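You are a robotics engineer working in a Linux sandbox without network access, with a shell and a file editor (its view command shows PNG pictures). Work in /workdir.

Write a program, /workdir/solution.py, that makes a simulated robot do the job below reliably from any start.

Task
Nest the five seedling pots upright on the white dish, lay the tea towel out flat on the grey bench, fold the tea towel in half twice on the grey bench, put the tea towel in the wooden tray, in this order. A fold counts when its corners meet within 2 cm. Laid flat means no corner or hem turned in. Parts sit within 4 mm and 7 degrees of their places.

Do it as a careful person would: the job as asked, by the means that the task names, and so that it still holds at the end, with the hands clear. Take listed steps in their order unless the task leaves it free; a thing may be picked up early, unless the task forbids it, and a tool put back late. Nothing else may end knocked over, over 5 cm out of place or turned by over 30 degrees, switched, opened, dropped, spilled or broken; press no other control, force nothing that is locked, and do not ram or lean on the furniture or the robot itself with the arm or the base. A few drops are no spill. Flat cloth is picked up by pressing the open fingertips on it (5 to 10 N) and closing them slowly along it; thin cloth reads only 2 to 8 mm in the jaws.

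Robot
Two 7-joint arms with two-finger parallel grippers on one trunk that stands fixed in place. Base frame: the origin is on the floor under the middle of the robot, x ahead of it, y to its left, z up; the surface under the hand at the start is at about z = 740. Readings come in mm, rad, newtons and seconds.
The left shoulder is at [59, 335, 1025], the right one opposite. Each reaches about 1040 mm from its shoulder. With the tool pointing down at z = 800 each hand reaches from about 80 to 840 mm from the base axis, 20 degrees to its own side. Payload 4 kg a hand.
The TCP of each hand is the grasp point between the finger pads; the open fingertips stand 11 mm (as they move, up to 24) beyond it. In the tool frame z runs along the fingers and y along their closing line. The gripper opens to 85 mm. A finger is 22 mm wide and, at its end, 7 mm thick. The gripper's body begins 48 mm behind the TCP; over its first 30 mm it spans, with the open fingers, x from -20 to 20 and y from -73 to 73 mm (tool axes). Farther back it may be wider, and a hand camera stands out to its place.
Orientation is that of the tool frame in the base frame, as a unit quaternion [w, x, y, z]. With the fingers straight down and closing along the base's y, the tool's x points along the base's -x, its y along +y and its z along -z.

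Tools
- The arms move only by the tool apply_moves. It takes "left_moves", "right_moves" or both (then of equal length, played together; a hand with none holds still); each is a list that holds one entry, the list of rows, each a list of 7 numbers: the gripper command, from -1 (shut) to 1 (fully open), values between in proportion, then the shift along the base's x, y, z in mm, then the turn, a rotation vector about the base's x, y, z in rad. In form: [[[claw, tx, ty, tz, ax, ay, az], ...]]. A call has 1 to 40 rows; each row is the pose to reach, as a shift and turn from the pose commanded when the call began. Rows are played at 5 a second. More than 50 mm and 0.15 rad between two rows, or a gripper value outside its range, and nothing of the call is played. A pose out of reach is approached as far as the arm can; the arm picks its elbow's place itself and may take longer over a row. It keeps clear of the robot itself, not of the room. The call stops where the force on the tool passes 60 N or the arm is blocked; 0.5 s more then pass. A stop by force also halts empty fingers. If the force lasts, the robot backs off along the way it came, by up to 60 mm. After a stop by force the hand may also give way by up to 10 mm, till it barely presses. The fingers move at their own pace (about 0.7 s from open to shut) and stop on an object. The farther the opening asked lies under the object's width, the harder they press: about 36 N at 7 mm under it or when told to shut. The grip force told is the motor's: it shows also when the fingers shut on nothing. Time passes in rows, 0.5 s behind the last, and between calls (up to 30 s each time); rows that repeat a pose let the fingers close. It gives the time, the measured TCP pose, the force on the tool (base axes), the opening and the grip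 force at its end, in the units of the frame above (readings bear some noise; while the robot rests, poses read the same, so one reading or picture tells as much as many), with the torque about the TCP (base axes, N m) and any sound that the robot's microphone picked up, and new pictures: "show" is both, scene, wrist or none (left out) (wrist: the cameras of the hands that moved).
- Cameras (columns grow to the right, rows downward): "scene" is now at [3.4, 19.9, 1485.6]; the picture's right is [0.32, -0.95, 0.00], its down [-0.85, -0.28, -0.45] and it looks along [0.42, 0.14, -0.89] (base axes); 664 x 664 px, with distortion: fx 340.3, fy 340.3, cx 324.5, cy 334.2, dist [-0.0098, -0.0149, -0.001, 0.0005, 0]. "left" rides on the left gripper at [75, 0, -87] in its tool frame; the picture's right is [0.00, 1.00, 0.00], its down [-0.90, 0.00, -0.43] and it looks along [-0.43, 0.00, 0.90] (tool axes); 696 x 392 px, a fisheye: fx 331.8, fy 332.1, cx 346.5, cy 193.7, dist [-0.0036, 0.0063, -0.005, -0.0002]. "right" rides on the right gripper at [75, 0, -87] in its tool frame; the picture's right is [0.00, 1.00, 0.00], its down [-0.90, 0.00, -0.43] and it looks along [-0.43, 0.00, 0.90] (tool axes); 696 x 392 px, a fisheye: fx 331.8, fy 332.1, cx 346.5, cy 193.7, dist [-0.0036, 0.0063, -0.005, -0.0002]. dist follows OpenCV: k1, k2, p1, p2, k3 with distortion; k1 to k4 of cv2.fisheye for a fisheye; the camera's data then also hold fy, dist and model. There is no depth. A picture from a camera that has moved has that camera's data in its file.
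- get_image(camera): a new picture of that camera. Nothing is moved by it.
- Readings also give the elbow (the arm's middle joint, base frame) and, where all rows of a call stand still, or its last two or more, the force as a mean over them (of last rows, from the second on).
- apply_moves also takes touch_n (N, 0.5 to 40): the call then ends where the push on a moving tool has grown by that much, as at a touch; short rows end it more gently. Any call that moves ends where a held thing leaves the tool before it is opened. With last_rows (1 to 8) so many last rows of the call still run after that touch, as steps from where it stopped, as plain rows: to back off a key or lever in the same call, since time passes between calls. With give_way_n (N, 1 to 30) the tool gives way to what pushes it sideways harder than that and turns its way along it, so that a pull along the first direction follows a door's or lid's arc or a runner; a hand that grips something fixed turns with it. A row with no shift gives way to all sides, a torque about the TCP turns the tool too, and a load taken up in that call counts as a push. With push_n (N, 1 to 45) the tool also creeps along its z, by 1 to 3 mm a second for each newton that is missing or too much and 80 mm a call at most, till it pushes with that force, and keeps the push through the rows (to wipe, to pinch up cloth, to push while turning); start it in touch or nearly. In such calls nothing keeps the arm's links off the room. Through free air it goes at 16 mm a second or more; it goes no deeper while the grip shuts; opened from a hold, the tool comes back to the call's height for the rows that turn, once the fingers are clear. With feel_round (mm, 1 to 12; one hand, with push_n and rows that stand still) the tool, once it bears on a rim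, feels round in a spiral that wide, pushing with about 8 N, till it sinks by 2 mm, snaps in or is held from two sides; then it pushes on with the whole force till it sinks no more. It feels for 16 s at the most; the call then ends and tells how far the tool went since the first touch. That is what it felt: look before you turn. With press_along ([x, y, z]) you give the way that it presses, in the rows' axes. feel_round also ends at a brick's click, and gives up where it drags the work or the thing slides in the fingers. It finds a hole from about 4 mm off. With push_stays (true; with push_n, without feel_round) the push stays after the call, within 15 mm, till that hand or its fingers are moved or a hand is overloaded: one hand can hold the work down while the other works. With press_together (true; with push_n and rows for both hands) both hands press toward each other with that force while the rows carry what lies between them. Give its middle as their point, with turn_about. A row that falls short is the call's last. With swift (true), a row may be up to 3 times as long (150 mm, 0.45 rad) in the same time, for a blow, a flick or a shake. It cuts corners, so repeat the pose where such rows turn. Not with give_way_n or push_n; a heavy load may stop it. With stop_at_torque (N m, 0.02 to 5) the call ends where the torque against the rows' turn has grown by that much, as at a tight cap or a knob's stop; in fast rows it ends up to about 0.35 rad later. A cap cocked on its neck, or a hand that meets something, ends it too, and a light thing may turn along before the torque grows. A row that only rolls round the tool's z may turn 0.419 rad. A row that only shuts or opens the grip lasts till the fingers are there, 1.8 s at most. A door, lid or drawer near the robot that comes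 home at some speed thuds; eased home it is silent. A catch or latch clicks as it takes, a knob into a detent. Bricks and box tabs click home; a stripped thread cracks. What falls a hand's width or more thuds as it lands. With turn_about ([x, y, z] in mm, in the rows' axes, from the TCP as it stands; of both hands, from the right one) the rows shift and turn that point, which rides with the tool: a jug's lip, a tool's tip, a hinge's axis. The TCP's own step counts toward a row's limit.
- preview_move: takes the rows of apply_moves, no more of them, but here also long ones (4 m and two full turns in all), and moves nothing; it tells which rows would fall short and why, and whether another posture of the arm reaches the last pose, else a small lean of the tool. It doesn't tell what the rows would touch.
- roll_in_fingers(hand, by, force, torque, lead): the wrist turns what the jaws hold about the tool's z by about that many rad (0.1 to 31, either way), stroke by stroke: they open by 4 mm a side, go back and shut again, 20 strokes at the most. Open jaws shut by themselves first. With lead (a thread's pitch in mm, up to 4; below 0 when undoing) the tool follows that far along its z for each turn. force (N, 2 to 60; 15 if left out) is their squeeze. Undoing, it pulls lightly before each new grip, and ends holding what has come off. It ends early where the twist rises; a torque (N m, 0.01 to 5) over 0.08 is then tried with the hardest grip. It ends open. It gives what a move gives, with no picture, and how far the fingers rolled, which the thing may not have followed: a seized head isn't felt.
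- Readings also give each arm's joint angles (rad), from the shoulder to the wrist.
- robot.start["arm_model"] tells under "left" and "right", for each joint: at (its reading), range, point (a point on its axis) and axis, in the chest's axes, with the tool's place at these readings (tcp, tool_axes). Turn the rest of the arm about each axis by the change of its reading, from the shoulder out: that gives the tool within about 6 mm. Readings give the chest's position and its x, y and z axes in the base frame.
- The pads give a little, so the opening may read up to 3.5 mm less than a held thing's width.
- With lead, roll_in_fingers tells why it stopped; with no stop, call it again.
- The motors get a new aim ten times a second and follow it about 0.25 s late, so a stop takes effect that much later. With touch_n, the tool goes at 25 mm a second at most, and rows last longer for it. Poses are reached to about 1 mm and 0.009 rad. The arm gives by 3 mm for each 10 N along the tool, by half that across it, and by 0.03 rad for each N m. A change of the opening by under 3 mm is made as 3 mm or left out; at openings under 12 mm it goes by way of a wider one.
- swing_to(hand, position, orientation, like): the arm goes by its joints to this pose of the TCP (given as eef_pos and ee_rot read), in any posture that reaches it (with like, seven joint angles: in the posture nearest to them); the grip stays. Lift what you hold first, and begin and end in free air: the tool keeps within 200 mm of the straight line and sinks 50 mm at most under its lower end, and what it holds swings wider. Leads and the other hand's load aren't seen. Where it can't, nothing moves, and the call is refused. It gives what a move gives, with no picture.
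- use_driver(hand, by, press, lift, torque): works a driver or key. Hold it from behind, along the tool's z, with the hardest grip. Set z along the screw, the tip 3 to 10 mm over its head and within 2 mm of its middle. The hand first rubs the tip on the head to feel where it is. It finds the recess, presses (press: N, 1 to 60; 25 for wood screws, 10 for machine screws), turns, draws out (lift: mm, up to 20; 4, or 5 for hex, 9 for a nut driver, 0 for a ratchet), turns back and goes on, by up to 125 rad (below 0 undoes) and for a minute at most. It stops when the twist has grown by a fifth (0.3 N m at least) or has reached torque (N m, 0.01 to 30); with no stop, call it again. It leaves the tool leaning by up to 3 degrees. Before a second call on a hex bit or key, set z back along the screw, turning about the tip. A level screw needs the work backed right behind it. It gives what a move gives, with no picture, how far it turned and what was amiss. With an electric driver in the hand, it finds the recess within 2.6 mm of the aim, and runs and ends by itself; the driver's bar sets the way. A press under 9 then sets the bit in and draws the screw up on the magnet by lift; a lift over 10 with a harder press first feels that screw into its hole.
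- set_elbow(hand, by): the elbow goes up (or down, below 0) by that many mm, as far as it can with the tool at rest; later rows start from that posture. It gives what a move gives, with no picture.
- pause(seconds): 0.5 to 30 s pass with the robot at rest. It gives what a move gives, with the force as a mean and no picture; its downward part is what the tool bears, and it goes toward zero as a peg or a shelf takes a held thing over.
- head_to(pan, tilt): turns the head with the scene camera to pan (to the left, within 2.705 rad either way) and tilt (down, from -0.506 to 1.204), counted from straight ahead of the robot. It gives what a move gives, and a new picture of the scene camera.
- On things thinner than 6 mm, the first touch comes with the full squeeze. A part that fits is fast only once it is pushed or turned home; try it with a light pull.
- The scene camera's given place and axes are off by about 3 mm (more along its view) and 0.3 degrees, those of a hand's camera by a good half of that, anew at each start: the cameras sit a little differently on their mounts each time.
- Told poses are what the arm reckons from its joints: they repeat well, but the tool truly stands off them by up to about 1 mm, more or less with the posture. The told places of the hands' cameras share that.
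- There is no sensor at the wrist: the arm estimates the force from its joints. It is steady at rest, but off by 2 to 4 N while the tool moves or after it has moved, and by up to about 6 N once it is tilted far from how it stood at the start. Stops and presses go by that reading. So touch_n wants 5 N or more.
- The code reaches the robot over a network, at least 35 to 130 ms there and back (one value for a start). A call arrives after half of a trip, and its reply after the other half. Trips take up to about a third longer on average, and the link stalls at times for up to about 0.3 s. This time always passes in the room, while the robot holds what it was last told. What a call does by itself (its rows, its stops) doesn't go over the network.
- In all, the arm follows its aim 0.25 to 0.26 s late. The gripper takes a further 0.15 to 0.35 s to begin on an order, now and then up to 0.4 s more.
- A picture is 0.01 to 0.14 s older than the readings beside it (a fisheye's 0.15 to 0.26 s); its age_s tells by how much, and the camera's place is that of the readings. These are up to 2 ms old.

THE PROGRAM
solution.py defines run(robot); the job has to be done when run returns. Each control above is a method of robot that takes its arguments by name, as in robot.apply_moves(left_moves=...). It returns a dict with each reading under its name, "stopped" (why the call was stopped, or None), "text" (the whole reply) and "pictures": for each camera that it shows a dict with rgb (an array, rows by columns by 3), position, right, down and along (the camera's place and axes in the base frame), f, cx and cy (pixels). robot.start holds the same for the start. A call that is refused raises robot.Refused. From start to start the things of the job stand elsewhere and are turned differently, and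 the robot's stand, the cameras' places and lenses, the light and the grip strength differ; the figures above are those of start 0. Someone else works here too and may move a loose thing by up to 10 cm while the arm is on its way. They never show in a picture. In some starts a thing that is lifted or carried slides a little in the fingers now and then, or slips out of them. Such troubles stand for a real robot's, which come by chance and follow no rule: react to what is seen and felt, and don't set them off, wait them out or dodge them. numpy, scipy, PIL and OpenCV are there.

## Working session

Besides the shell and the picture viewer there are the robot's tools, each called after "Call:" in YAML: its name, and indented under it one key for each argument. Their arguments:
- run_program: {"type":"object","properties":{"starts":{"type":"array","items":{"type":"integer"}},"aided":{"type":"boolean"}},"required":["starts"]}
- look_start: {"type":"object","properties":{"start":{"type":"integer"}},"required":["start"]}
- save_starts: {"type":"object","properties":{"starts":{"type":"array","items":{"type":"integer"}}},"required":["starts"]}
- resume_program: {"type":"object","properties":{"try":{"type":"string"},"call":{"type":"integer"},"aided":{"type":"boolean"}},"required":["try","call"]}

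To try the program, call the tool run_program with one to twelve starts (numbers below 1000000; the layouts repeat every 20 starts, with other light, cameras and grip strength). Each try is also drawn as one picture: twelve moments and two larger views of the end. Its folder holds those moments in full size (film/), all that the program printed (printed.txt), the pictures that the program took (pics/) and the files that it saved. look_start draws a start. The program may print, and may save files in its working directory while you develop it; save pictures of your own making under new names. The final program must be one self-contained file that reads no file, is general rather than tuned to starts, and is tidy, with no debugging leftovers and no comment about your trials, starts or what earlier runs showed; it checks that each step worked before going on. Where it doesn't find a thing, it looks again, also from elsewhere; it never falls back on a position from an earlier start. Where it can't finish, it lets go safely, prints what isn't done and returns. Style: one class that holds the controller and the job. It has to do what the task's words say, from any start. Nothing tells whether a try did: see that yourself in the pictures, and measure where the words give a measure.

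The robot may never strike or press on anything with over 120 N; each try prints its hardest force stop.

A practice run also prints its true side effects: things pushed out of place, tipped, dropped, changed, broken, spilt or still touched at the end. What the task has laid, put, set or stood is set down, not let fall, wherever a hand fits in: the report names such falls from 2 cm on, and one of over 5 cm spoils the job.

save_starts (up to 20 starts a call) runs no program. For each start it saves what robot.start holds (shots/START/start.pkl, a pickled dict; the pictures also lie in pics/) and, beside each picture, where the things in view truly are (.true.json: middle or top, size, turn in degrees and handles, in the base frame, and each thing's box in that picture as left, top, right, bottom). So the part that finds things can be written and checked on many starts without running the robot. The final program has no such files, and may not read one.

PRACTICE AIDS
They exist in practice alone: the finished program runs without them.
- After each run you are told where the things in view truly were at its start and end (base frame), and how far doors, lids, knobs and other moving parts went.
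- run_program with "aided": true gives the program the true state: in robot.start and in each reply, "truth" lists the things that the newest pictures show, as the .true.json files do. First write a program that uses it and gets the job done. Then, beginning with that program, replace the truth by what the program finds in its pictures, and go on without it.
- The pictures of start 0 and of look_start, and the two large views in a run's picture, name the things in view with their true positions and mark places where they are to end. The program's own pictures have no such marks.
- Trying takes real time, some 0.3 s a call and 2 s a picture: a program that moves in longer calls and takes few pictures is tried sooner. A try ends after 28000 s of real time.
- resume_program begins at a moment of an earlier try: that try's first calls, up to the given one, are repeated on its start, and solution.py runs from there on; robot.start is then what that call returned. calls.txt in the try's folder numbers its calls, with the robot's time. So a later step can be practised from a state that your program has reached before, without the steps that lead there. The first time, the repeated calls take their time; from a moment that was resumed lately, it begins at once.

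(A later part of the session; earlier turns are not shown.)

Call:
run_program:
  starts: [0,2,3,4,5,7,10,18]
  aided: true

```text
start 0: the program ran to its end; ended at 87 s after 39 calls; force stops 0; side effects: none; picture: runs/010_start0/film.png
truly, at the start (base frame, mm): white dish middle [507.0, 508.0, 746.0], turned -81.0 degrees; seedling pot middle [267.0, 610.0, 768.0], turned -66.0 degrees; seedling pot middle [284.0, 511.0, 768.0], turned -86.0 degrees; seedling pot middle [356.0, 599.0, 768.0], turned -85.0 degrees; seedling pot middle [401.0, 497.0, 768.0], turned -69.0 degrees; seedling pot middle [490.0, 595.0, 768.0], turned -90.0 degrees; tea towel middle [448.0, 157.0, 766.0], its own corners [[466.0, 305.0, 741.0], [388.0, 156.0, 743.0], [527.0, 67.0, 741.0], [435.0, 152.0, 816.0]], 20% lying open; grey bench top [580.0, 180.0, 740.0], turned 90.0 degrees; linen tray top [392.0, -193.0, 746.0], turned -81.0 degrees; wooden tray middle [392.0, -193.0, 755.0], turned -81.0 degrees
truly, at the end (base frame, mm): white dish middle [507.0, 508.0, 746.0], turned -81.0 degrees; seedling pot middle [284.0, 511.0, 768.0], turned -86.0 degrees; tea towel middle [371.0, 20.0, 760.0], its own corners [[373.0, -24.0, 741.0], [498.0, 10.0, 742.0], [381.0, -5.0, 763.0], [348.0, 49.0, 770.0]], 24% lying open; grey bench top [580.0, 180.0, 740.0], turned 90.0 degrees; linen tray top [392.0, -193.0, 746.0], turned -81.0 degrees; wooden tray middle [392.0, -193.0, 755.0], turned -81.0 degrees; yellow t-shirt middle [808.0, 74.0, 772.0], its own corners (two of the hem, then the upper outer ends) [[729.0, 70.0, 741.0], [801.0, 78.0, 741.0], [857.0, -24.0, 741.0], [753.0, 151.0, 741.0]], the middle of its top edge [892.0, 52.0, 745.0], 20%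 lying open
2, -0.2, 7.3] gap 66.1 gf 2.4
[36.8s real 105] pinch | l [379.8, 400.2, 1180.0] F[-1.3, 0.1, -0.2] gap 0.0 gf 24.2 | r [532.6, 138.3, 766.1] F[0.2, 2.0, 11.3] gap 10.7 gf 34.0
   fell short right [531.3 133.6 820.4] [532.6 138.3 830. ] 0.016610060947931198
   fell short right [ 448.6 -104.3 1071.1] [ 450. -100. 1080.] 0.017957125567252593
[41.3s real 125] diag | l [450.0, 400.1, 1079.6] F[-1.4, 2.0, 0.4] gap 0.0 gf 23.8 | r [448.6, -104.3, 1071.1] F[-0.5, 0.4, 0.6] gap 10.7 gf 32.7
   towel diag [[513.0, -43.0, 742.0], [369.0, 0.0, 743.0], [461.0, -85.0, 839.0], [409.0, -65.0, 1015.0]] open 0.11 top 1068.0 {}
   fell short right [ 288.2 -104.8  881. ] [ 290. -100.  890.] 0.012543605505365806
   fell short right [398.7 195.6 890.4] [400. 200. 900.] 0.018329919750503583
   towel peak [[516.0, -23.0, 751.0], [369.0, 0.0, 742.0], [402.0, -103.0, 774.0], [274.0, 29.0, 741.0]] open 0.18 top 822.0 {}
[57.1s real 176] press | l [289.8, 400.2, 890.2] F[-0.1, 1.2, -2.2] gap 0.0 gf 24.7 | r [281.9, -9.2, 763.9] F[0.9, -1.5, 9.8] gap 48.7 gf 2.0
[59.7s real 190] pinch | l [289.8, 400.2, 890.1] F[-0.1, 1.3, -2.2] gap 0.0 gf 23.9 | r [282.9, -8.2, 768.4] F[1.3, 0.8, 9.4] gap 3.5 gf 35.8
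[69.3s real 237] stretched | l [599.9, 374.8, 1290.2] F[1.2, -1.3, -0.4] gap 0.0 gf 24.5 | r [598.5, 22.6, 1285.2] F[0.4, -1.5, 0.9] gap 3.5 gf 35.7
   towel high [[549.0, 5.0, 1036.0], [601.0, 16.0, 918.0], [634.0, -24.0, 1134.0], [648.0, 62.0, 1249.0]] open 0.09 top 1303.0 {}
[75.1s real 269] laid1 | l [289.9, 369.2, 799.7] F[0.5, 1.4, 0.1] gap 0.0 gf 24.5 | r [288.3, 29.1, 795.2] F[0.3, -1.2, 0.8] gap 3.5 gf 35.9
   towel lay1 [[373.0, -24.0, 741.0], [498.0, 10.0, 742.0], [381.0, -5.0, 763.0], [348.0, 49.0, 770.0]] open 0.24 top 796.0 {}
   fell short left [490.9  13.  832. ] [486.68237588 -19.68015135 769.        ] 0.13779031487643398
   fell short right [398.6 -51.1 837.2] [399.43882582 -30.86522187 769.        ] 0.14519039821347174
[85.7s real 287] press | l [492.4, 10.4, 822.7] F[5.5, 37.1, 3.7] gap 40.3 gf 0.1 | r [400.3, -52.0, 829.2] F[-5.7, -36.1, -2.7] gap 39.1 gf 0.1
[87.2s real 289] pinch | l [488.0, 7.6, 815.6] F[2.8, 28.6, -1.8] gap 0.0 gf 26.2 | r [401.6, -46.1, 821.1] F[-2.1, -28.7, 1.8] gap 0.0 gf 27.5
   towel q [[373.0, -24.0, 741.0], [498.0, 10.0, 742.0], [381.0, -5.0, 763.0], [348.0, 49.0, 770.0]] open 0.24 top 796.0 {}
   towel q [[373.0, -24.0, 741.0], [498.0, 10.0, 742.0], [381.0, -5.0, 763.0], [348.0, 49.0, 770.0]] open 0.24 top 796.0 {}
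LOST ('left', 'right')

start 2: the program ran to its end; ended at 109 s after 47 calls; force stops 0; side effects: none; picture: runs/010_start2/film.png
truly, at the start (base frame, mm): white dish middle [516.0, 462.0, 746.0], turned -72.0 degrees; seedling pot middle [278.0, 589.0, 768.0], turned -87.0 degrees; seedling pot middle [291.0, 503.0, 768.0], turned -110.0 degrees; seedling pot middle [407.0, 607.0, 768.0], turned -84.0 degrees; seedling pot middle [382.0, 470.0, 768.0], turned -76.0 degrees; seedling pot middle [490.0, 595.0, 768.0], turned -90.0 degrees; tea towel middle [448.0, 157.0, 766.0], its own corners [[466.0, 305.0, 741.0], [388.0, 156.0, 743.0], [527.0, 67.0, 741.0], [435.0, 152.0, 816.0]], 20% lying open; grey bench top [580.0, 180.0, 740.0], turned 90.0 degrees; linen tray top [477.0, -170.0, 746.0], turned -72.0 degrees; wooden tray middle [477.0, -170.0, 755.0], turned -72.0 degrees
truly, at the end (base frame, mm): white dish middle [516.0, 462.0, 746.0], turned -72.0 degrees; seedling pot middle [278.0, 589.0, 768.0], turned -87.0 degrees; seedling pot middle [291.0, 503.0, 768.0], turned -110.0 degrees; seedling pot middle [407.0, 607.0, 768.0], turned -84.0 degrees; seedling pot middle [382.0, 470.0, 768.0], turned -76.0 degrees; seedling pot middle [490.0, 595.0, 768.0], turned -90.0 degrees; tea towel middle [435.0, 155.0, 745.0], its own corners [[209.0, 346.0, 755.0], [625.0, 187.0, 741.0], [661.0, 83.0, 741.0], [329.0, 122.0, 741.0]], 71% lying open; grey bench top [580.0, 180.0, 740.0], turned 90.0 degrees; linen tray top [477.0, -170.0, 746.0], turned -72.0 degrees; yellow t-shirt middle [808.0, 75.0, 771.0], its own corners (two of the hem, then the upper outer ends) [[729.0, 70.0, 741.0], [801.0, 78.0, 741.0], [857.0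, -24.0, 741.0], [753.0, 151.0, 741.0]], the middle of its top edge [892.0, 52.0, 745.0], 21% lying open; wooden tray middle [477.0, -170.0, 755.0], turned -72.0 degrees
], [363.0, 341.0, 749.0], [483.0, 340.0, 741.0], [414.0, 336.0, 910.0]] open 0.11 top 1066.0 {}
   towel peak [[310.0, 388.0, 863.0], [362.0, 341.0, 741.0], [483.0, 340.0, 741.0], [367.0, 350.0, 761.0]] open 0.18 top 876.0 {}
   fell short right [381.2 318.8 854. ] [371.43760157 385.50081256 767.43333333] 0.8965415270465741
[69.2s real 250] press | l [288.5, 399.3, 886.0] F[0.2, 0.4, -1.2] gap 3.6 gf 12.5 | r [381.4, 317.9, 844.5] F[0.7, -0.1, 0.9] gap 51.2 gf 0.0
[70.8s real 257] pinch | l [288.5, 399.3, 886.0] F[0.4, 0.5, -1.3] gap 3.6 gf 12.6 | r [381.8, 318.5, 843.6] F[0.4, -0.8, 1.2] gap 0.0 gf 25.1
LOST ('right',)
   fell short right [378.5 323.9 842.4] [367.2773501  388.27431354 765.3       ] 0.8143630090148655
[73.9s real 267] press | l [288.5, 399.3, 886.0] F[0.3, 0.4, -1.3] gap 3.6 gf 12.2 | r [379.2, 324.3, 827.5] F[0.8, -0.4, 1.2] gap 60.9 gf 0.0
[79.5s real 289] pinch | l [288.9, 398.9, 885.5] F[1.8, -0.5, -3.1] gap 3.6 gf 11.9 | r [379.9, 324.9, 784.6] F[0.4, -1.2, 4.2] gap 1.5 gf 34.5
[87.4s real 323] stretched | l [599.4, 326.7, 1286.2] F[0.1, -4.5, 0.9] gap 2.0 gf 34.9 | r [598.0, 71.9, 1286.8] F[0.1, 2.2, 1.1] gap 1.5 gf 34.3 STOP stopped in row 4 (left hand): the force on the tool changed by as much as was asked; the commanded pose now lies on the row's line, as far along as the tool got
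   towel high [[636.0, 327.0, 1279.0], [592.0, 207.0, 820.0], [613.0, 56.0, 861.0], [618.0, 115.0, 1165.0]] open 0.09 top 1290.0 {}
[95.3s real 355] laid1 | l [289.9, 323.4, 800.1] F[0.0, -1.1, 0.0] gap 2.0 gf 34.5 | r [291.7, 75.6, 802.0] F[1.2, 0.1, 0.4] gap 1.5 gf 34.9
   towel lay1 [[209.0, 346.0, 755.0], [625.0, 187.0, 741.0], [661.0, 83.0, 741.0], [329.0, 122.0, 741.0]] open 0.71 top 779.0 {}
   fell short left [611.6 197.9 837.1] [603.4470484  163.66611311 769.        ] 0.1452977090449198
   fell short right [645.1  84.  845.5] [629.63373149  88.01569531 769.        ] 0.13103148901584236
[107.5s real 378] press | l [611.5, 198.1, 826.0] F[11.8, 38.0, 0.7] gap 40.0 gf 0.1 | r [645.3, 84.4, 834.4] F[-12.3, -37.4, 1.4] gap 40.5 gf 0.1
[108.9s real 380] pinch | l [611.6, 198.2, 825.3] F[10.3, 38.5, -0.5] gap 0.0 gf 27.1 | r [645.2, 84.7, 833.7] F[-11.7, -37.8, 0.6] gap 0.0 gf 23.6
   towel q [[209.0, 346.0, 755.0], [625.0, 187.0, 741.0], [661.0, 83.0, 741.0], [329.0, 122.0, 741.0]] open 0.71 top 779.0 {}
   towel q [[209.0, 346.0, 755.0], [625.0, 187.0, 741.0], [661.0, 83.0, 741.0], [329.0, 122.0, 741.0]] open 0.71 top 779.0 {}
LOST ('left', 'right')

start 3: the program ran to its end; ended at 74 s after 34 calls; force stops 0; side effects: tea towel is still touched; picture: runs/010_start3/film.png
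truly, at the start (base frame, mm): white dish middle [514.0, 488.0, 746.0], turned -100.0 degrees; seedling pot middle [300.0, 631.0, 768.0], turned -81.0 degrees; seedling pot middle [278.0, 513.0, 768.0], turned -97.0 degrees; seedling pot middle [401.0, 613.0, 768.0], turned -110.0 degrees; seedling pot middle [380.0, 501.0, 768.0], turned -79.0 degrees; seedling pot middle [483.0, 583.0, 768.0], turned -88.0 degrees; tea towel middle [448.0, 157.0, 766.0], its own corners [[466.0, 305.0, 741.0], [388.0, 156.0, 743.0], [527.0, 67.0, 741.0], [435.0, 152.0, 816.0]], 20% lying open; grey bench top [580.0, 180.0, 740.0], turned 90.0 degrees; linen tray top [470.0, -206.0, 746.0], turned -68.0 degrees; wooden tray middle [470.0, -206.0, 755.0], turned -68.0 degrees
truly, at the end (base frame, mm): white dish middle [514.0, 488.0, 746.0], turned -100.0 degrees; seedling pot middle [278.0, 513.0, 768.0], turned -97.0 degrees; tea towel middle [331.0, 3.0, 756.0], its own corners [[451.0, 55.0, 744.0], [492.0, -49.0, 763.0], [264.0, 51.0, 766.0], [309.0, 25.0, 760.0]], 23% lying open; grey bench top [580.0, 180.0, 740.0], turned 90.0 degrees; linen tray top [470.0, -206.0, 746.0], turned -68.0 degrees; wooden tray middle [470.0, -206.0, 755.0], turned -68.0 degrees; yellow t-shirt middle [808.0, 74.0, 772.0], its own corners (two of the hem, then the upper outer ends) [[729.0, 70.0, 741.0], [801.0, 78.0, 741.0], [857.0, -24.0, 741.0], [753.0, 151.0, 741.0]], the middle of its top edge [892.0, 52.0, 745.0], 20% lying open
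ress | l [387.1, 165.4, 1272.0] F[0.2, -0.7, 0.0] gap 0.0 gf 25.1 | r [516.3, 98.3, 759.9] F[-2.1, -1.3, 6.5] gap 66.5 gf 3.2
[27.1s real 70] pinch | l [387.1, 165.5, 1272.0] F[0.2, -0.7, 0.0] gap 0.0 gf 24.9 | r [517.9, 100.0, 767.3] F[0.8, 0.7, 9.3] gap 3.6 gf 30.6
   fell short right [515.   96.8 819.8] [517.9 100.  830. ] 0.01660361947585966
   fell short right [ 447.5 -103.2 1070.1] [ 450. -100. 1080.] 0.020697071817468743
[32.3s real 93] diag | l [450.1, 400.1, 1079.9] F[-0.4, 1.3, 0.7] gap 0.0 gf 25.3 | r [447.5, -103.2, 1070.1] F[3.5, -0.5, -3.8] gap 3.6 gf 30.5
   towel diag [[505.0, 20.0, 741.0], [374.0, -108.0, 770.0], [472.0, -73.0, 951.0], [401.0, -71.0, 913.0]] open 0.13 top 1064.0 {}
   fell short right [ 287.1 -103.3  880.2] [ 290. -100.  890.] 0.015656162173604323
   fell short right [397.8 196.8 889.4] [400. 200. 900.] 0.021353190428938674
   towel peak [[505.0, 19.0, 741.0], [370.0, -111.0, 772.0], [350.0, -13.0, 770.0], [352.0, -75.0, 780.0]] open 0.24 top 808.0 {}
[44.8s real 138] press | l [290.2, 400.3, 890.2] F[1.6, 0.4, 0.2] gap 0.0 gf 25.3 | r [348.5, -42.8, 764.1] F[0.7, -2.6, 8.7] gap 52.1 gf 3.1
[47.4s real 152] pinch | l [290.2, 400.4, 890.2] F[1.7, 0.4, 0.1] gap 0.0 gf 24.7 | r [346.1, -41.4, 769.8] F[-1.2, -0.3, 7.4] gap 6.0 gf 17.9
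[56.7s real 200] stretched | l [600.2, 375.5, 1290.1] F[1.8, 1.3, 0.3] gap 0.0 gf 25.2 | r [600.4, 23.7, 1286.3] F[-0.9, -1.3, -1.6] gap 4.1 gf 30.7
   towel high [[702.0, 25.0, 1083.0], [671.0, -43.0, 1004.0], [604.0, 40.0, 1281.0], [633.0, 12.0, 1260.0]] open 0.1 top 1291.0 {}
[62.7s real 231] laid1 | l [289.8, 369.3, 799.5] F[0.8, -0.4, 1.2] gap 0.0 gf 24.4 | r [289.9, 29.5, 796.4] F[0.1, -0.6, -1.2] gap 4.1 gf 30.4
   towel lay1 [[451.0, 54.0, 744.0], [492.0, -49.0, 763.0], [272.0, 50.0, 780.0], [314.0, 23.0, 773.0]] open 0.23 top 803.0 {}
[71.8s real 254] press | l [294.9, 64.7, 768.0] F[-2.0, 1.2, 9.3] gap 30.0 gf 1.1 | r [488.4, -23.0, 763.5] F[-3.2, -2.4, 11.5] gap 30.7 gf 1.1
[73.6s real 261] pinch | l [297.0, 65.5, 768.7] F[0.9, 2.3, 2.3] gap 2.4 gf 5.7 | r [488.7, -24.2, 764.0] F[0.5, -0.7, -2.0] gap 0.0 gf 24.8 STOP stopped in row 1 (right hand): the held thing left the tool; the commanded pose is now the measured one
   towel q [[451.0, 55.0, 744.0], [492.0, -49.0, 763.0], [264.0, 51.0, 766.0], [309.0, 25.0, 760.0]] open 0.23 top 796.0 {}
   towel q [[451.0, 55.0, 744.0], [492.0, -49.0, 763.0], [264.0, 51.0, 766.0], [309.0, 25.0, 760.0]] open 0.23 top 796.0 {}
LOST ('left', 'right')

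start 4: the program ran to its end; ended at 138 s after 57 calls; force stops 0; side effects: tea towel is still touched; picture: runs/010_start4/film.png
truly, at the start (base frame, mm): white dish middle [510.0, 474.0, 746.0], turned -116.0 degrees; seedling pot middle [275.0, 618.0, 768.0], turned -79.0 degrees; seedling pot middle [282.0, 508.0, 768.0], turned -96.0 degrees; seedling pot middle [380.0, 598.0, 768.0], turned -64.0 degrees; seedling pot middle [407.0, 502.0, 768.0], turned -88.0 degrees; seedling pot middle [480.0, 590.0, 768.0], turned -127.0 degrees; tea towel middle [448.0, 157.0, 766.0], its own corners [[466.0, 305.0, 741.0], [388.0, 156.0, 743.0], [527.0, 67.0, 741.0], [435.0, 152.0, 816.0]], 20% lying open; grey bench top [580.0, 180.0, 740.0], turned 90.0 degrees; linen tray top [413.0, -221.0, 746.0], turned -112.0 degrees; wooden tray middle [413.0, -221.0, 755.0], turned -112.0 degrees
truly, at the end (base frame, mm): white dish middle [510.0, 474.0, 746.0], turned -116.0 degrees; seedling pot middle [275.0, 618.0, 768.0], turned -79.0 degrees; seedling pot middle [282.0, 508.0, 768.0], turned -96.0 degrees; seedling pot middle [407.0, 502.0, 768.0], turned -88.0 degrees; tea towel middle [430.0, 182.0, 744.0], its own corners [[508.0, 328.0, 743.0], [510.0, 334.0, 741.0], [523.0, 34.0, 741.0], [521.0, 50.0, 743.0]], 43% lying open; grey bench top [580.0, 180.0, 740.0], turned 90.0 degrees; yellow t-shirt middle [808.0, 74.0, 772.0], its own corners (two of the hem, then the upper outer ends) [[729.0, 70.0, 741.0], [801.0, 78.0, 741.0], [857.0, -24.0, 741.0], [753.0, 151.0, 741.0]], the middle of its top edge [892.0, 52.0, 745.0], 21% lying open; wooden tray middle [413.0, -221.0, 755.0], turned -112.0 degrees
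]
   towel high2 [[301.0, 319.0, 812.0], [354.0, 350.0, 1231.0], [343.0, 54.0, 1223.0], [304.0, 21.0, 851.0]] open 0.09 top 1271.0 {}
[96.5s real 321] laid2 | l [662.6, 354.2, 765.5] F[-2.2, 1.3, 6.9] gap 2.7 gf 5.0 | r [664.3, 46.1, 767.5] F[-1.4, -0.7, 5.2] gap 2.7 gf 23.3
   towel laid2 [[263.0, 320.0, 743.0], [680.0, 368.0, 741.0], [679.0, 34.0, 741.0], [318.0, 68.0, 760.0]] open 0.73 top 776.0 {}
[99.5s real 332] released | l [662.1, 354.1, 763.6] F[-0.8, -1.0, 1.4] gap 59.6 gf 0.0 | r [663.9, 44.5, 762.8] F[-1.7, 1.3, -2.2] gap 60.1 gf 0.0
   towel flat [[263.0, 320.0, 743.0], [693.0, 367.0, 741.0], [693.0, 31.0, 741.0], [318.0, 68.0, 760.0]] open 0.75 top 776.0 {}
[107.4s real 349] press | l [479.4, 325.8, 764.3] F[-0.6, -1.4, 3.1] gap 49.6 gf 0.0 | r [504.1, 67.9, 762.0] F[-1.7, -1.8, 10.8] gap 50.8 gf 2.3
[113.0s real 382] pinch | l [480.6, 325.9, 765.4] F[-0.6, -1.8, 10.7] gap 2.3 gf 22.8 | r [505.4, 69.5, 765.3] F[-1.0, -1.9, 8.9] gap 5.2 gf 2.8
   towel f1 [[285.0, 337.0, 742.0], [692.0, 367.0, 741.0], [695.0, 33.0, 741.0], [320.0, 23.0, 745.0]] open 0.76 top 774.0 {}
   fell short right [ 597.7   59.2 1012. ] [ 600.           61.29717335 1020.        ] 0.01039378086735412
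   towel f1hang [[594.0, 353.0, 799.0], [573.0, 352.0, 741.0], [570.0, 11.0, 741.0], [594.0, 15.0, 790.0]] open 0.1 top 1009.0 {}
   fell short right [317.8  59.5 765.8] [320.          61.29717335 772.        ] 0.011490734108893633
[123.3s real 430] fold1 | l [318.2, 318.7, 767.9] F[1.8, -0.7, 3.2] gap 2.3 gf 23.2 | r [317.8, 59.5, 765.8] F[0.6, -1.3, 2.0] gap 2.1 gf 22.9
   fell short right [317.6  59.3 766. ] [320.          61.29717335 772.        ] 0.01039378086735412
   fell short right [ 447.6   57.4 1082.8] [ 450.   60. 1090.] 0.014153012874723333
   towel fold1 [[510.0, 349.0, 742.0], [514.0, 348.0, 741.0], [517.0, 5.0, 741.0], [512.0, 10.0, 741.0]] open 0.49 top 761.0 {}
FOLD1 4.242640687119285 7.0710678118654755
[134.2s real 461] press | l [297.4, 175.9, 761.9] F[0.0, -1.6, 9.5] gap 51.7 gf 2.3 | r [490.3, 176.8, 761.7] F[0.1, -0.3, 5.6] gap 60.1 gf 1.5
[137.2s real 479] pinch | l [296.9, 175.9, 765.1] F[-0.9, -3.2, 6.9] gap 0.0 gf 18.5 | r [490.6, 176.2, 767.5] F[-0.6, -1.4, 7.8] gap 8.8 gf 16.5
   towel f2 [[508.0, 328.0, 743.0], [510.0, 334.0, 741.0], [523.0, 34.0, 741.0], [521.0, 50.0, 743.0]] open 0.43 top 768.0 {}
   towel f2 [[508.0, 328.0, 743.0], [510.0, 334.0, 741.0], [523.0, 34.0, 741.0], [521.0, 50.0, 743.0]] open 0.43 top 768.0 {}
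LOST ('left', 'right')

start 5: the program ran to its end; ended at 75 s after 34 calls; force stops 1, the hardest at 70 N; side effects: none; picture: runs/010_start5/film.png
truly, at the start (base frame, mm): white dish middle [511.0, 482.0, 746.0], turned -87.0 degrees; seedling pot middle [256.0, 610.0, 768.0], turned -114.0 degrees; seedling pot middle [295.0, 487.0, 768.0], turned -73.0 degrees; seedling pot middle [370.0, 604.0, 768.0], turned -112.0 degrees; seedling pot middle [393.0, 500.0, 768.0], turned -87.0 degrees; seedling pot middle [485.0, 598.0, 768.0], turned -94.0 degrees; tea towel middle [448.0, 157.0, 766.0], its own corners [[466.0, 305.0, 741.0], [388.0, 156.0, 743.0], [527.0, 67.0, 741.0], [435.0, 152.0, 816.0]], 20% lying open; grey bench top [580.0, 180.0, 740.0], turned 90.0 degrees; linen tray top [456.0, -225.0, 746.0], turned -89.0 degrees; wooden tray middle [456.0, -225.0, 755.0], turned -89.0 degrees
truly, at the end (base frame, mm): white dish middle [511.0, 482.0, 746.0], turned -87.0 degrees; seedling pot middle [256.0, 610.0, 768.0], turned -114.0 degrees; seedling pot middle [295.0, 487.0, 768.0], turned -73.0 degrees; seedling pot middle [370.0, 604.0, 768.0], turned -112.0 degrees; seedling pot middle [393.0, 500.0, 768.0], turned -87.0 degrees; seedling pot middle [485.0, 598.0, 768.0], turned -94.0 degrees; tea towel middle [348.0, 54.0, 761.0], its own corners [[303.0, -81.0, 751.0], [460.0, 126.0, 745.0], [403.0, 34.0, 743.0], [343.0, 110.0, 801.0]], 19% lying open; linen tray top [456.0, -226.0, 746.0], turned -89.0 degrees; wooden tray middle [456.0, -226.0, 755.0], turned -89.0 degrees; yellow t-shirt middle [808.0, 74.0, 772.0], its own corners (two of the hem, then the upper outer ends) [[729.0, 70.0, 741.0],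 [801.0, 78.0, 741.0], [857.0, -24.0, 741.0], [753.0, 151.0, 741.0]], the middle of its top edge [892.0, 52.0, 745.0], 20% lying open
ht [517.3 101.3 820.7] [519.2 105.  830. ] 0.015626876975917615
   fell short right [ 448.3 -103.8 1071. ] [ 450. -100. 1080.] 0.016964685787509884
[30.3s real 98] diag | l [451.0, 399.9, 1079.7] F[-1.1, -0.8, 1.7] gap 0.0 gf 33.9 | r [448.3, -103.8, 1071.0] F[1.2, -0.9, -0.3] gap 3.7 gf 42.1
   towel diag [[497.0, -46.0, 741.0], [359.0, -95.0, 762.0], [499.0, -85.0, 970.0], [506.0, -82.0, 909.0]] open 0.1 top 1072.0 {}
   fell short right [ 287.8 -104.1  881. ] [ 290. -100.  890.] 0.013632766401607299
   fell short right [398.6 196.5 890.3] [400. 200. 900.] 0.016124134106169807
   towel peak [[495.0, -38.0, 741.0], [348.0, -98.0, 769.0], [345.0, -32.0, 747.0], [388.0, -16.0, 757.0]] open 0.22 top 808.0 {}
[45.8s real 150] press | l [290.5, 399.9, 890.0] F[-0.8, 0.6, 1.9] gap 0.0 gf 34.2 | r [396.8, -53.6, 765.3] F[0.3, 0.8, 8.3] gap 49.9 gf 1.3
[47.9s real 161] pinch | l [290.5, 399.9, 890.0] F[-0.8, 0.5, 1.8] gap 0.0 gf 33.6 | r [396.7, -52.5, 769.2] F[-0.8, 1.5, 9.6] gap 8.1 gf 38.5
[57.3s real 212] stretched | l [601.1, 374.4, 1290.1] F[1.4, 3.1, 0.9] gap 0.0 gf 33.8 | r [598.1, 23.0, 1286.1] F[0.6, 0.2, 3.0] gap 4.0 gf 41.8
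   towel high [[597.0, -69.0, 1194.0], [701.0, 76.0, 1059.0], [556.0, 13.0, 1052.0], [652.0, 78.0, 1218.0]] open 0.1 top 1286.0 {}
[63.2s real 248] laid1 | l [290.2, 368.5, 800.0] F[-1.8, -0.7, 0.7] gap 0.0 gf 33.9 | r [288.2, 29.2, 796.0] F[0.5, 0.1, 0.3] gap 3.7 gf 41.6
   towel lay1 [[303.0, -81.0, 751.0], [460.0, 126.0, 745.0], [403.0, 34.0, 743.0], [343.0, 110.0, 801.0]] open 0.19 top 808.0 {}
   fell short left [431.2 153.4 830.3] [432.54834197 125.36244887 770.        ] 0.11277005146566581
   fell short right [385.1  39.4 834.7] [391.34852212  58.86449403 770.        ] 0.11971029575637876
[73.4s real 273] press | l [430.6, 145.2, 820.0] F[4.4, 30.4, -0.5] gap 29.4 gf 0.1 | r [382.1, 34.1, 827.8] F[-4.3, -30.3, 2.0] gap 30.1 gf 0.0
[74.7s real 276] pinch | l [428.1, 126.8, 825.6] F[1.7, 1.1, 5.4] gap 0.0 gf 0.1 | r [380.3, 16.6, 835.9] F[1.3, -9.6, -0.5] gap 0.0 gf 34.0 STOP stopped in row 1 (left hand): the force on the tool passed its limit at 70 N (the readings are from after the stop) (hand on the other arm); the commanded pose is now the measured one
   towel q [[303.0, -81.0, 751.0], [460.0, 126.0, 745.0], [403.0, 34.0, 743.0], [343.0, 110.0, 801.0]] open 0.19 top 808.0 {}
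   towel q [[303.0, -81.0, 751.0], [460.0, 126.0, 745.0], [403.0, 34.0, 743.0], [343.0, 110.0, 801.0]] open 0.19 top 808.0 {}
LOST ('left', 'right')

start 7: the program ran to its end; ended at 76 s after 34 calls; force stops 1, the hardest at 60 N; side effects: none; picture: runs/010_start7/film.png
truly, at the start (base frame, mm): white dish middle [509.0, 482.0, 746.0], turned -85.0 degrees; seedling pot middle [257.0, 577.0, 768.0], turned -90.0 degrees; seedling pot middle [290.0, 500.0, 768.0], turned -90.0 degrees; seedling pot middle [374.0, 605.0, 768.0], turned -96.0 degrees; seedling pot middle [413.0, 481.0, 768.0], turned -95.0 degrees; seedling pot middle [491.0, 579.0, 768.0], turned -89.0 degrees; tea towel middle [448.0, 157.0, 766.0], its own corners [[466.0, 305.0, 741.0], [388.0, 157.0, 743.0], [527.0, 68.0, 741.0], [435.0, 153.0, 816.0]], 20% lying open; grey bench top [580.0, 180.0, 740.0], turned 90.0 degrees; linen tray top [382.0, -178.0, 746.0], turned -98.0 degrees; wooden tray middle [382.0, -178.0, 755.0], turned -98.0 degrees
truly, at the end (base frame, mm): white dish middle [509.0, 482.0, 746.0], turned -85.0 degrees; seedling pot middle [257.0, 577.0, 768.0], turned -90.0 degrees; seedling pot middle [290.0, 500.0, 768.0], turned -90.0 degrees; seedling pot middle [413.0, 481.0, 768.0], turned -95.0 degrees; seedling pot middle [491.0, 579.0, 768.0], turned -89.0 degrees; tea towel middle [406.0, -37.0, 767.0], its own corners [[458.0, 158.0, 741.0], [388.0, -41.0, 741.0], [316.0, -99.0, 749.0], [534.0, -63.0, 754.0]], 30% lying open; grey bench top [580.0, 180.0, 740.0], turned 90.0 degrees; linen tray top [387.0, -176.0, 746.0], turned -99.0 degrees; wooden tray middle [387.0, -176.0, 755.0], turned -99.0 degrees
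0, 157.0, 742.0], [528.0, 63.0, 741.0], [440.0, 170.0, 799.0]] open 0.23 top 804.0 {}
[23.6s real 58] press | l [387.4, 165.3, 1271.9] F[-1.0, 0.2, 0.3] gap 0.0 gf 14.4 | r [517.4, 101.0, 759.8] F[-1.8, 0.1, 7.5] gap 66.1 gf 1.7
[27.0s real 73] pinch | l [387.4, 165.2, 1271.9] F[-1.1, 0.1, 0.2] gap 0.0 gf 14.1 | r [519.5, 100.5, 767.0] F[-0.9, -1.3, 9.3] gap 2.3 gf 19.9
   fell short right [517.3  99.1 822.6] [519.5 100.5 830. ] 0.00848286834149206
   fell short right [ 447.7 -101.2 1072.6] [ 450. -100. 1080.] 0.013724524558931141
[31.4s real 94] diag | l [450.1, 399.8, 1080.2] F[0.2, 0.9, 1.6] gap 0.0 gf 14.5 | r [447.7, -101.2, 1072.6] F[-1.5, 0.7, -1.0] gap 2.3 gf 19.7
   towel diag [[462.0, 159.0, 741.0], [381.0, -39.0, 741.0], [453.0, -98.0, 945.0], [491.0, -49.0, 760.0]] open 0.23 top 1062.0 {}
   fell short right [ 287.7 -101.6  882.4] [ 290. -100.  890.] 0.013176519903757613
   fell short right [397.6 198.6 892. ] [400. 200. 900.] 0.017549053129500256
   towel peak [[459.0, 158.0, 741.0], [380.0, -38.0, 742.0], [300.0, -80.0, 748.0], [523.0, -67.0, 769.0]] open 0.31 top 815.0 {}
[45.2s real 140] press | l [289.5, 399.6, 890.1] F[-0.7, 0.3, 1.3] gap 0.0 gf 14.3 | r [486.8, -61.0, 763.6] F[-1.7, -0.7, 9.3] gap 58.1 gf 1.7
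[50.8s real 168] pinch | l [289.6, 399.6, 890.1] F[-0.7, 0.1, 1.4] gap 0.0 gf 14.8 | r [486.9, -60.8, 763.7] F[-1.4, -0.3, 8.6] gap 57.8 gf 1.9
[59.1s real 184] stretched | l [599.8, 375.0, 1290.0] F[0.1, -2.9, 1.6] gap 0.0 gf 14.8 | r [600.0, 25.5, 1289.7] F[0.0, 0.4, 1.1] gap 0.0 gf 16.0
   towel high [[458.0, 158.0, 741.0], [388.0, -41.0, 741.0], [316.0, -99.0, 749.0], [534.0, -63.0, 754.0]] open 0.3 top 817.0 {}
[65.1s real 200] laid1 | l [289.2, 368.9, 799.9] F[-0.4, -0.4, 0.3] gap 0.0 gf 14.4 | r [290.1, 31.4, 800.1] F[-1.3, 0.2, 1.1] gap 0.0 gf 16.4
   towel lay1 [[458.0, 158.0, 741.0], [388.0, -41.0, 741.0], [316.0, -99.0, 749.0], [534.0, -63.0, 754.0]] open 0.3 top 817.0 {}
[74.8s real 216] press | l [355.6, 56.0, 829.3] F[-1.5, 0.3, -0.5] gap 50.5 gf 0.1 | r [323.3, -59.4, 858.7] F[-0.9, 0.1, 1.7] gap 50.5 gf 0.0
[76.3s real 218] pinch | l [355.7, 55.9, 825.3] F[-1.9, 0.1, 0.1] gap 0.0 gf 16.1 | r [323.4, -59.4, 857.6] F[-0.8, 0.6, 0.5] gap 0.0 gf 10.5
   towel q [[458.0, 158.0, 741.0], [388.0, -41.0, 741.0], [316.0, -99.0, 749.0], [534.0, -63.0, 754.0]] open 0.3 top 817.0 {}
   towel q [[458.0, 158.0, 741.0], [388.0, -41.0, 741.0], [316.0, -99.0, 749.0], [534.0, -63.0, 754.0]] open 0.3 top 817.0 {}
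LOST ('left', 'right')

start 10: the program ran to its end; ended at 93 s after 44 calls; force stops 0; side effects: none; picture: runs/010_start10/film.png
truly, at the start (base frame, mm): white dish middle [512.0, 497.0, 746.0], turned -107.0 degrees; seedling pot middle [297.0, 580.0, 768.0], turned -74.0 degrees; seedling pot middle [281.0, 494.0, 768.0], turned -89.0 degrees; seedling pot middle [401.0, 599.0, 768.0], turned -96.0 degrees; seedling pot middle [391.0, 511.0, 768.0], turned -80.0 degrees; seedling pot middle [490.0, 595.0, 768.0], turned -90.0 degrees; tea towel middle [448.0, 157.0, 766.0], its own corners [[466.0, 305.0, 741.0], [388.0, 157.0, 743.0], [527.0, 68.0, 741.0], [435.0, 153.0, 816.0]], 20% lying open; grey bench top [580.0, 180.0, 740.0], turned 90.0 degrees; linen tray top [407.0, -212.0, 746.0], turned -87.0 degrees; wooden tray middle [407.0, -212.0, 755.0], turned -87.0 degrees
truly, at the end (base frame, mm): white dish middle [512.0, 497.0, 746.0], turned -107.0 degrees; seedling pot middle [297.0, 580.0, 768.0], turned -74.0 degrees; seedling pot middle [281.0, 494.0, 768.0], turned -89.0 degrees; seedling pot middle [401.0, 599.0, 768.0], turned -96.0 degrees; seedling pot middle [391.0, 511.0, 768.0], turned -80.0 degrees; seedling pot middle [490.0, 595.0, 768.0], turned -90.0 degrees; tea towel middle [415.0, -20.0, 754.0], its own corners [[303.0, 129.0, 759.0], [633.0, -34.0, 751.0], [657.0, -43.0, 751.0], [313.0, 12.0, 749.0]], 26% lying open; grey bench top [580.0, 180.0, 740.0], turned 90.0 degrees; linen tray top [407.0, -212.0, 746.0], turned -87.0 degrees; yellow t-shirt middle [808.0, 75.0, 772.0], its own corners (two of the hem, then the upper outer ends) [[729.0, 70.0, 741.0], [801.0, 79.0, 741.0], [857.0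, -24.0, 741.0], [753.0, 151.0, 741.0]], the middle of its top edge [892.0, 52.0, 745.0], 20% lying open; wooden tray middle [407.0, -212.0, 755.0], turned -87.0 degrees
el diag [[372.0, 354.0, 741.0], [322.0, 222.0, 741.0], [519.0, 46.0, 741.0], [438.0, 262.0, 741.0]] open 0.27 top 800.0 {}
   fell short right [ 286.  -102.7  880.8] [ 290. -100.  890.] 0.006378946334755232
   fell short right [396.1 197.1 892. ] [400. 200. 900.] 0.009380494819511013
   towel peak [[372.0, 354.0, 741.0], [322.0, 222.0, 741.0], [519.0, 46.0, 741.0], [438.0, 262.0, 741.0]] open 0.27 top 800.0 {}
[58.7s real 163] press | l [289.7, 400.1, 890.1] F[-0.7, 0.3, 2.0] gap 0.0 gf 35.5 | r [400.3, 255.6, 763.5] F[-0.3, -0.2, 8.1] gap 50.5 gf 2.5
[61.9s real 178] pinch | l [289.7, 400.1, 890.1] F[-0.7, 0.2, 1.9] gap 0.0 gf 35.1 | r [401.0, 256.4, 767.8] F[2.1, 0.4, 9.2] gap 6.5 gf 27.5
   fell short right [398.2 253.8 822.1] [401.  256.4 830. ] 0.016223235705424614
   fell short right [ 597.5   72.1 1281. ] [ 600.   75. 1290.] 0.018971987367153793
   fell short right [ 597.3   22.3 1281. ] [ 600.   25. 1290.] 0.01723986775632952
[71.1s real 230] stretched | l [599.5, 375.3, 1289.8] F[-1.9, 0.8, 4.6] gap 0.0 gf 35.2 | r [597.3, 22.3, 1281.0] F[-0.3, 1.1, -0.1] gap 4.0 gf 43.3
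   towel high [[652.0, 66.0, 1173.0], [621.0, -23.0, 826.0], [655.0, -19.0, 826.0], [645.0, 4.0, 1264.0]] open 0.08 top 1293.0 {}
   fell short right [287.7  27.5 791.1] [290.  31. 800.] 0.011137095454311786
[77.1s real 264] laid1 | l [289.3, 369.1, 799.6] F[-1.1, 0.1, -1.4] gap 0.0 gf 35.6 | r [287.7, 27.5, 791.1] F[0.6, -0.1, -1.3] gap 4.0 gf 43.6
   fell short right [287.9  27.7 791.2] [290.  31. 800.] 0.015493963228835986
   fell short right [ 446.5   57.5 1081.6] [ 450.   60. 1090.] 0.020936788500208116
   towel lay1 [[303.0, 129.0, 759.0], [633.0, -34.0, 751.0], [657.0, -43.0, 751.0], [313.0, 12.0, 749.0]] open 0.26 top 795.0 {}
   fell short left [605.1  91.5 863.3] [658.63201124  -8.36798876 767.43333333] 0.07172119894865925
   fell short right [630.2  -4.7 852.8] [654.54213591  -6.83428552 767.43333333] 0.14146038608895567
[90.8s real 283] press | l [605.2, 90.2, 846.0] F[-0.6, 7.5, 0.9] gap 49.9 gf 0.0 | r [630.0, -6.4, 835.9] F[0.5, -8.3, -0.2] gap 50.5 gf 0.0
[92.6s real 285] pinch | l [605.6, 90.8, 840.3] F[-1.4, 8.5, 0.7] gap 0.0 gf 35.2 | r [630.0, -6.0, 830.9] F[0.2, -7.5, -0.4] gap 0.0 gf 34.5
   towel q [[303.0, 129.0, 759.0], [633.0, -34.0, 751.0], [657.0, -43.0, 751.0], [313.0, 12.0, 749.0]] open 0.26 top 795.0 {}
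   towel q [[303.0, 129.0, 759.0], [633.0, -34.0, 751.0], [657.0, -43.0, 751.0], [313.0, 12.0, 749.0]] open 0.26 top 795.0 {}
LOST ('left', 'right')

start 18: the program ran to its end; ended at 90 s after 39 calls; force stops 0; side effects: tea towel is still touched; picture: runs/010_start18/film.png
truly, at the start (base frame, mm): white dish middle [505.0, 456.0, 746.0], turned -94.0 degrees; seedling pot middle [282.0, 580.0, 768.0], turned -86.0 degrees; seedling pot middle [294.0, 488.0, 768.0], turned -84.0 degrees; seedling pot middle [391.0, 615.0, 768.0], turned -105.0 degrees; seedling pot middle [376.0, 469.0, 768.0], turned -95.0 degrees; seedling pot middle [479.0, 599.0, 768.0], turned -91.0 degrees; tea towel middle [448.0, 157.0, 766.0], its own corners [[466.0, 305.0, 741.0], [388.0, 156.0, 743.0], [527.0, 67.0, 741.0], [435.0, 152.0, 816.0]], 20% lying open; grey bench top [580.0, 180.0, 740.0], turned 90.0 degrees; linen tray top [430.0, -182.0, 746.0], turned -85.0 degrees; wooden tray middle [430.0, -182.0, 755.0], turned -85.0 degrees
truly, at the end (base frame, mm): white dish middle [505.0, 456.0, 746.0], turned -94.0 degrees; seedling pot middle [282.0, 580.0, 768.0], turned -86.0 degrees; seedling pot middle [294.0, 488.0, 768.0], turned -84.0 degrees; seedling pot middle [391.0, 615.0, 768.0], turned -105.0 degrees; seedling pot middle [376.0, 469.0, 768.0], turned -95.0 degrees; seedling pot middle [479.0, 599.0, 768.0], turned -91.0 degrees; tea towel middle [465.0, 181.0, 742.0], its own corners [[312.0, 376.0, 743.0], [696.0, 316.0, 741.0], [650.0, -22.0, 741.0], [302.0, 41.0, 743.0]], 84% lying open; grey bench top [580.0, 180.0, 740.0], turned 90.0 degrees; linen tray top [430.0, -182.0, 746.0], turned -85.0 degrees; yellow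 t-shirt middle [808.0, 74.0, 772.0], its own corners (two of the hem, then the upper outer ends) [[729.0, 70.0, 741.0], [801.0, 78.0, 741.0], [857.0, -24.0, 741.0], [753.0, 151.0, 741.0]], the middle of its top edge [892.0, 52.0, 745.0], 21% lying open; wooden tray middle [430.0, -182.0, 755.0], turned -85.0 degrees
.0, 12.0] gap 2.4 gf 32.8
   fell short right [414.  161.3 823.5] [414.4 164.3 830. ] 0.00848518167400476
   fell short right [ 449.7 -103.2 1073.1] [ 450. -100. 1080.] 0.008952470686170466
[43.2s real 157] diag | l [448.4, 400.5, 1075.5] F[0.6, -1.4, -1.6] gap 2.0 gf 33.0 | r [449.7, -103.2, 1073.1] F[0.7, 2.1, 0.6] gap 2.4 gf 32.5
   towel diag [[461.0, 381.0, 1037.0], [417.0, 11.0, 793.0], [429.0, -116.0, 1023.0], [448.0, 210.0, 784.0]] open 0.14 top 1073.0 {}
   fell short right [ 289.7 -102.5  883.4] [ 290. -100.  890.] 0.008952470686170466
   fell short right [400.2 196.8 894.1] [400. 200. 900.] 0.011832055332468411
   towel peak [[301.0, 381.0, 848.0], [385.0, 24.0, 741.0], [306.0, -50.0, 741.0], [446.0, 203.0, 741.0]] open 0.39 top 868.0 {}
[57.7s real 215] press | l [288.3, 400.9, 886.5] F[1.1, -0.8, -0.9] gap 2.0 gf 32.5 | r [411.0, 192.9, 762.9] F[-2.0, -2.0, 8.8] gap 49.6 gf 1.6
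[63.3s real 234] pinch | l [288.3, 400.9, 886.6] F[1.2, -0.7, -0.9] gap 2.0 gf 32.4 | r [412.1, 194.6, 766.1] F[-2.1, -2.5, 8.7] gap 2.7 gf 12.8
   fell short right [411.1 192.  822.5] [412.1 194.6 830. ] 0.005996295431450648
   fell short right [ 598.6   72.4 1282.7] [ 600.   75. 1290.] 0.011400467437650975
[71.0s real 269] stretched | l [598.4, 354.7, 1286.1] F[-0.6, -2.9, -0.3] gap 2.0 gf 33.1 | r [597.3, 45.3, 1282.0] F[0.6, 2.1, -3.2] gap 2.7 gf 12.3 STOP stopped in row 8 (right hand): the force on the tool changed by as much as was asked; the commanded pose now lies on the row's line, as far along as the tool got
   towel high [[640.0, 352.0, 1276.0], [629.0, 318.0, 797.0], [650.0, -11.0, 828.0], [634.0, 31.0, 1262.0]] open 0.08 top 1282.0 {}
[77.9s real 317] laid1 | l [290.3, 349.9, 799.8] F[-0.7, -3.3, 1.0] gap 2.0 gf 32.8 | r [291.5, 49.0, 799.9] F[-1.1, -0.4, -0.3] gap 2.7 gf 12.1
   towel lay1 [[291.0, 360.0, 776.0], [708.0, 315.0, 741.0], [664.0, -27.0, 741.0], [288.0, 41.0, 743.0]] open 0.89 top 782.0 {}
[87.4s real 337] press | l [679.3, 304.6, 763.9] F[-1.3, -0.5, 7.7] gap 40.8 gf 2.1 | r [640.3, -10.6, 764.4] F[-3.8, -2.7, 6.9] gap 40.5 gf 1.0
[90.0s real 345] pinch | l [679.6, 304.6, 765.6] F[-2.4, -0.7, 9.5] gap 2.0 gf 33.5 | r [640.7, -9.0, 766.0] F[-3.9, 0.9, 9.5] gap 0.0 gf 26.8
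   towel q [[312.0, 376.0, 743.0], [696.0, 316.0, 741.0], [650.0, -22.0, 741.0], [302.0, 41.0, 743.0]] open 0.84 top 757.0 {}
   towel q [[312.0, 376.0, 743.0], [696.0, 316.0, 741.0], [650.0, -22.0, 741.0], [302.0, 41.0, 743.0]] open 0.84 top 757.0 {}
LOST ('left', 'right')
```

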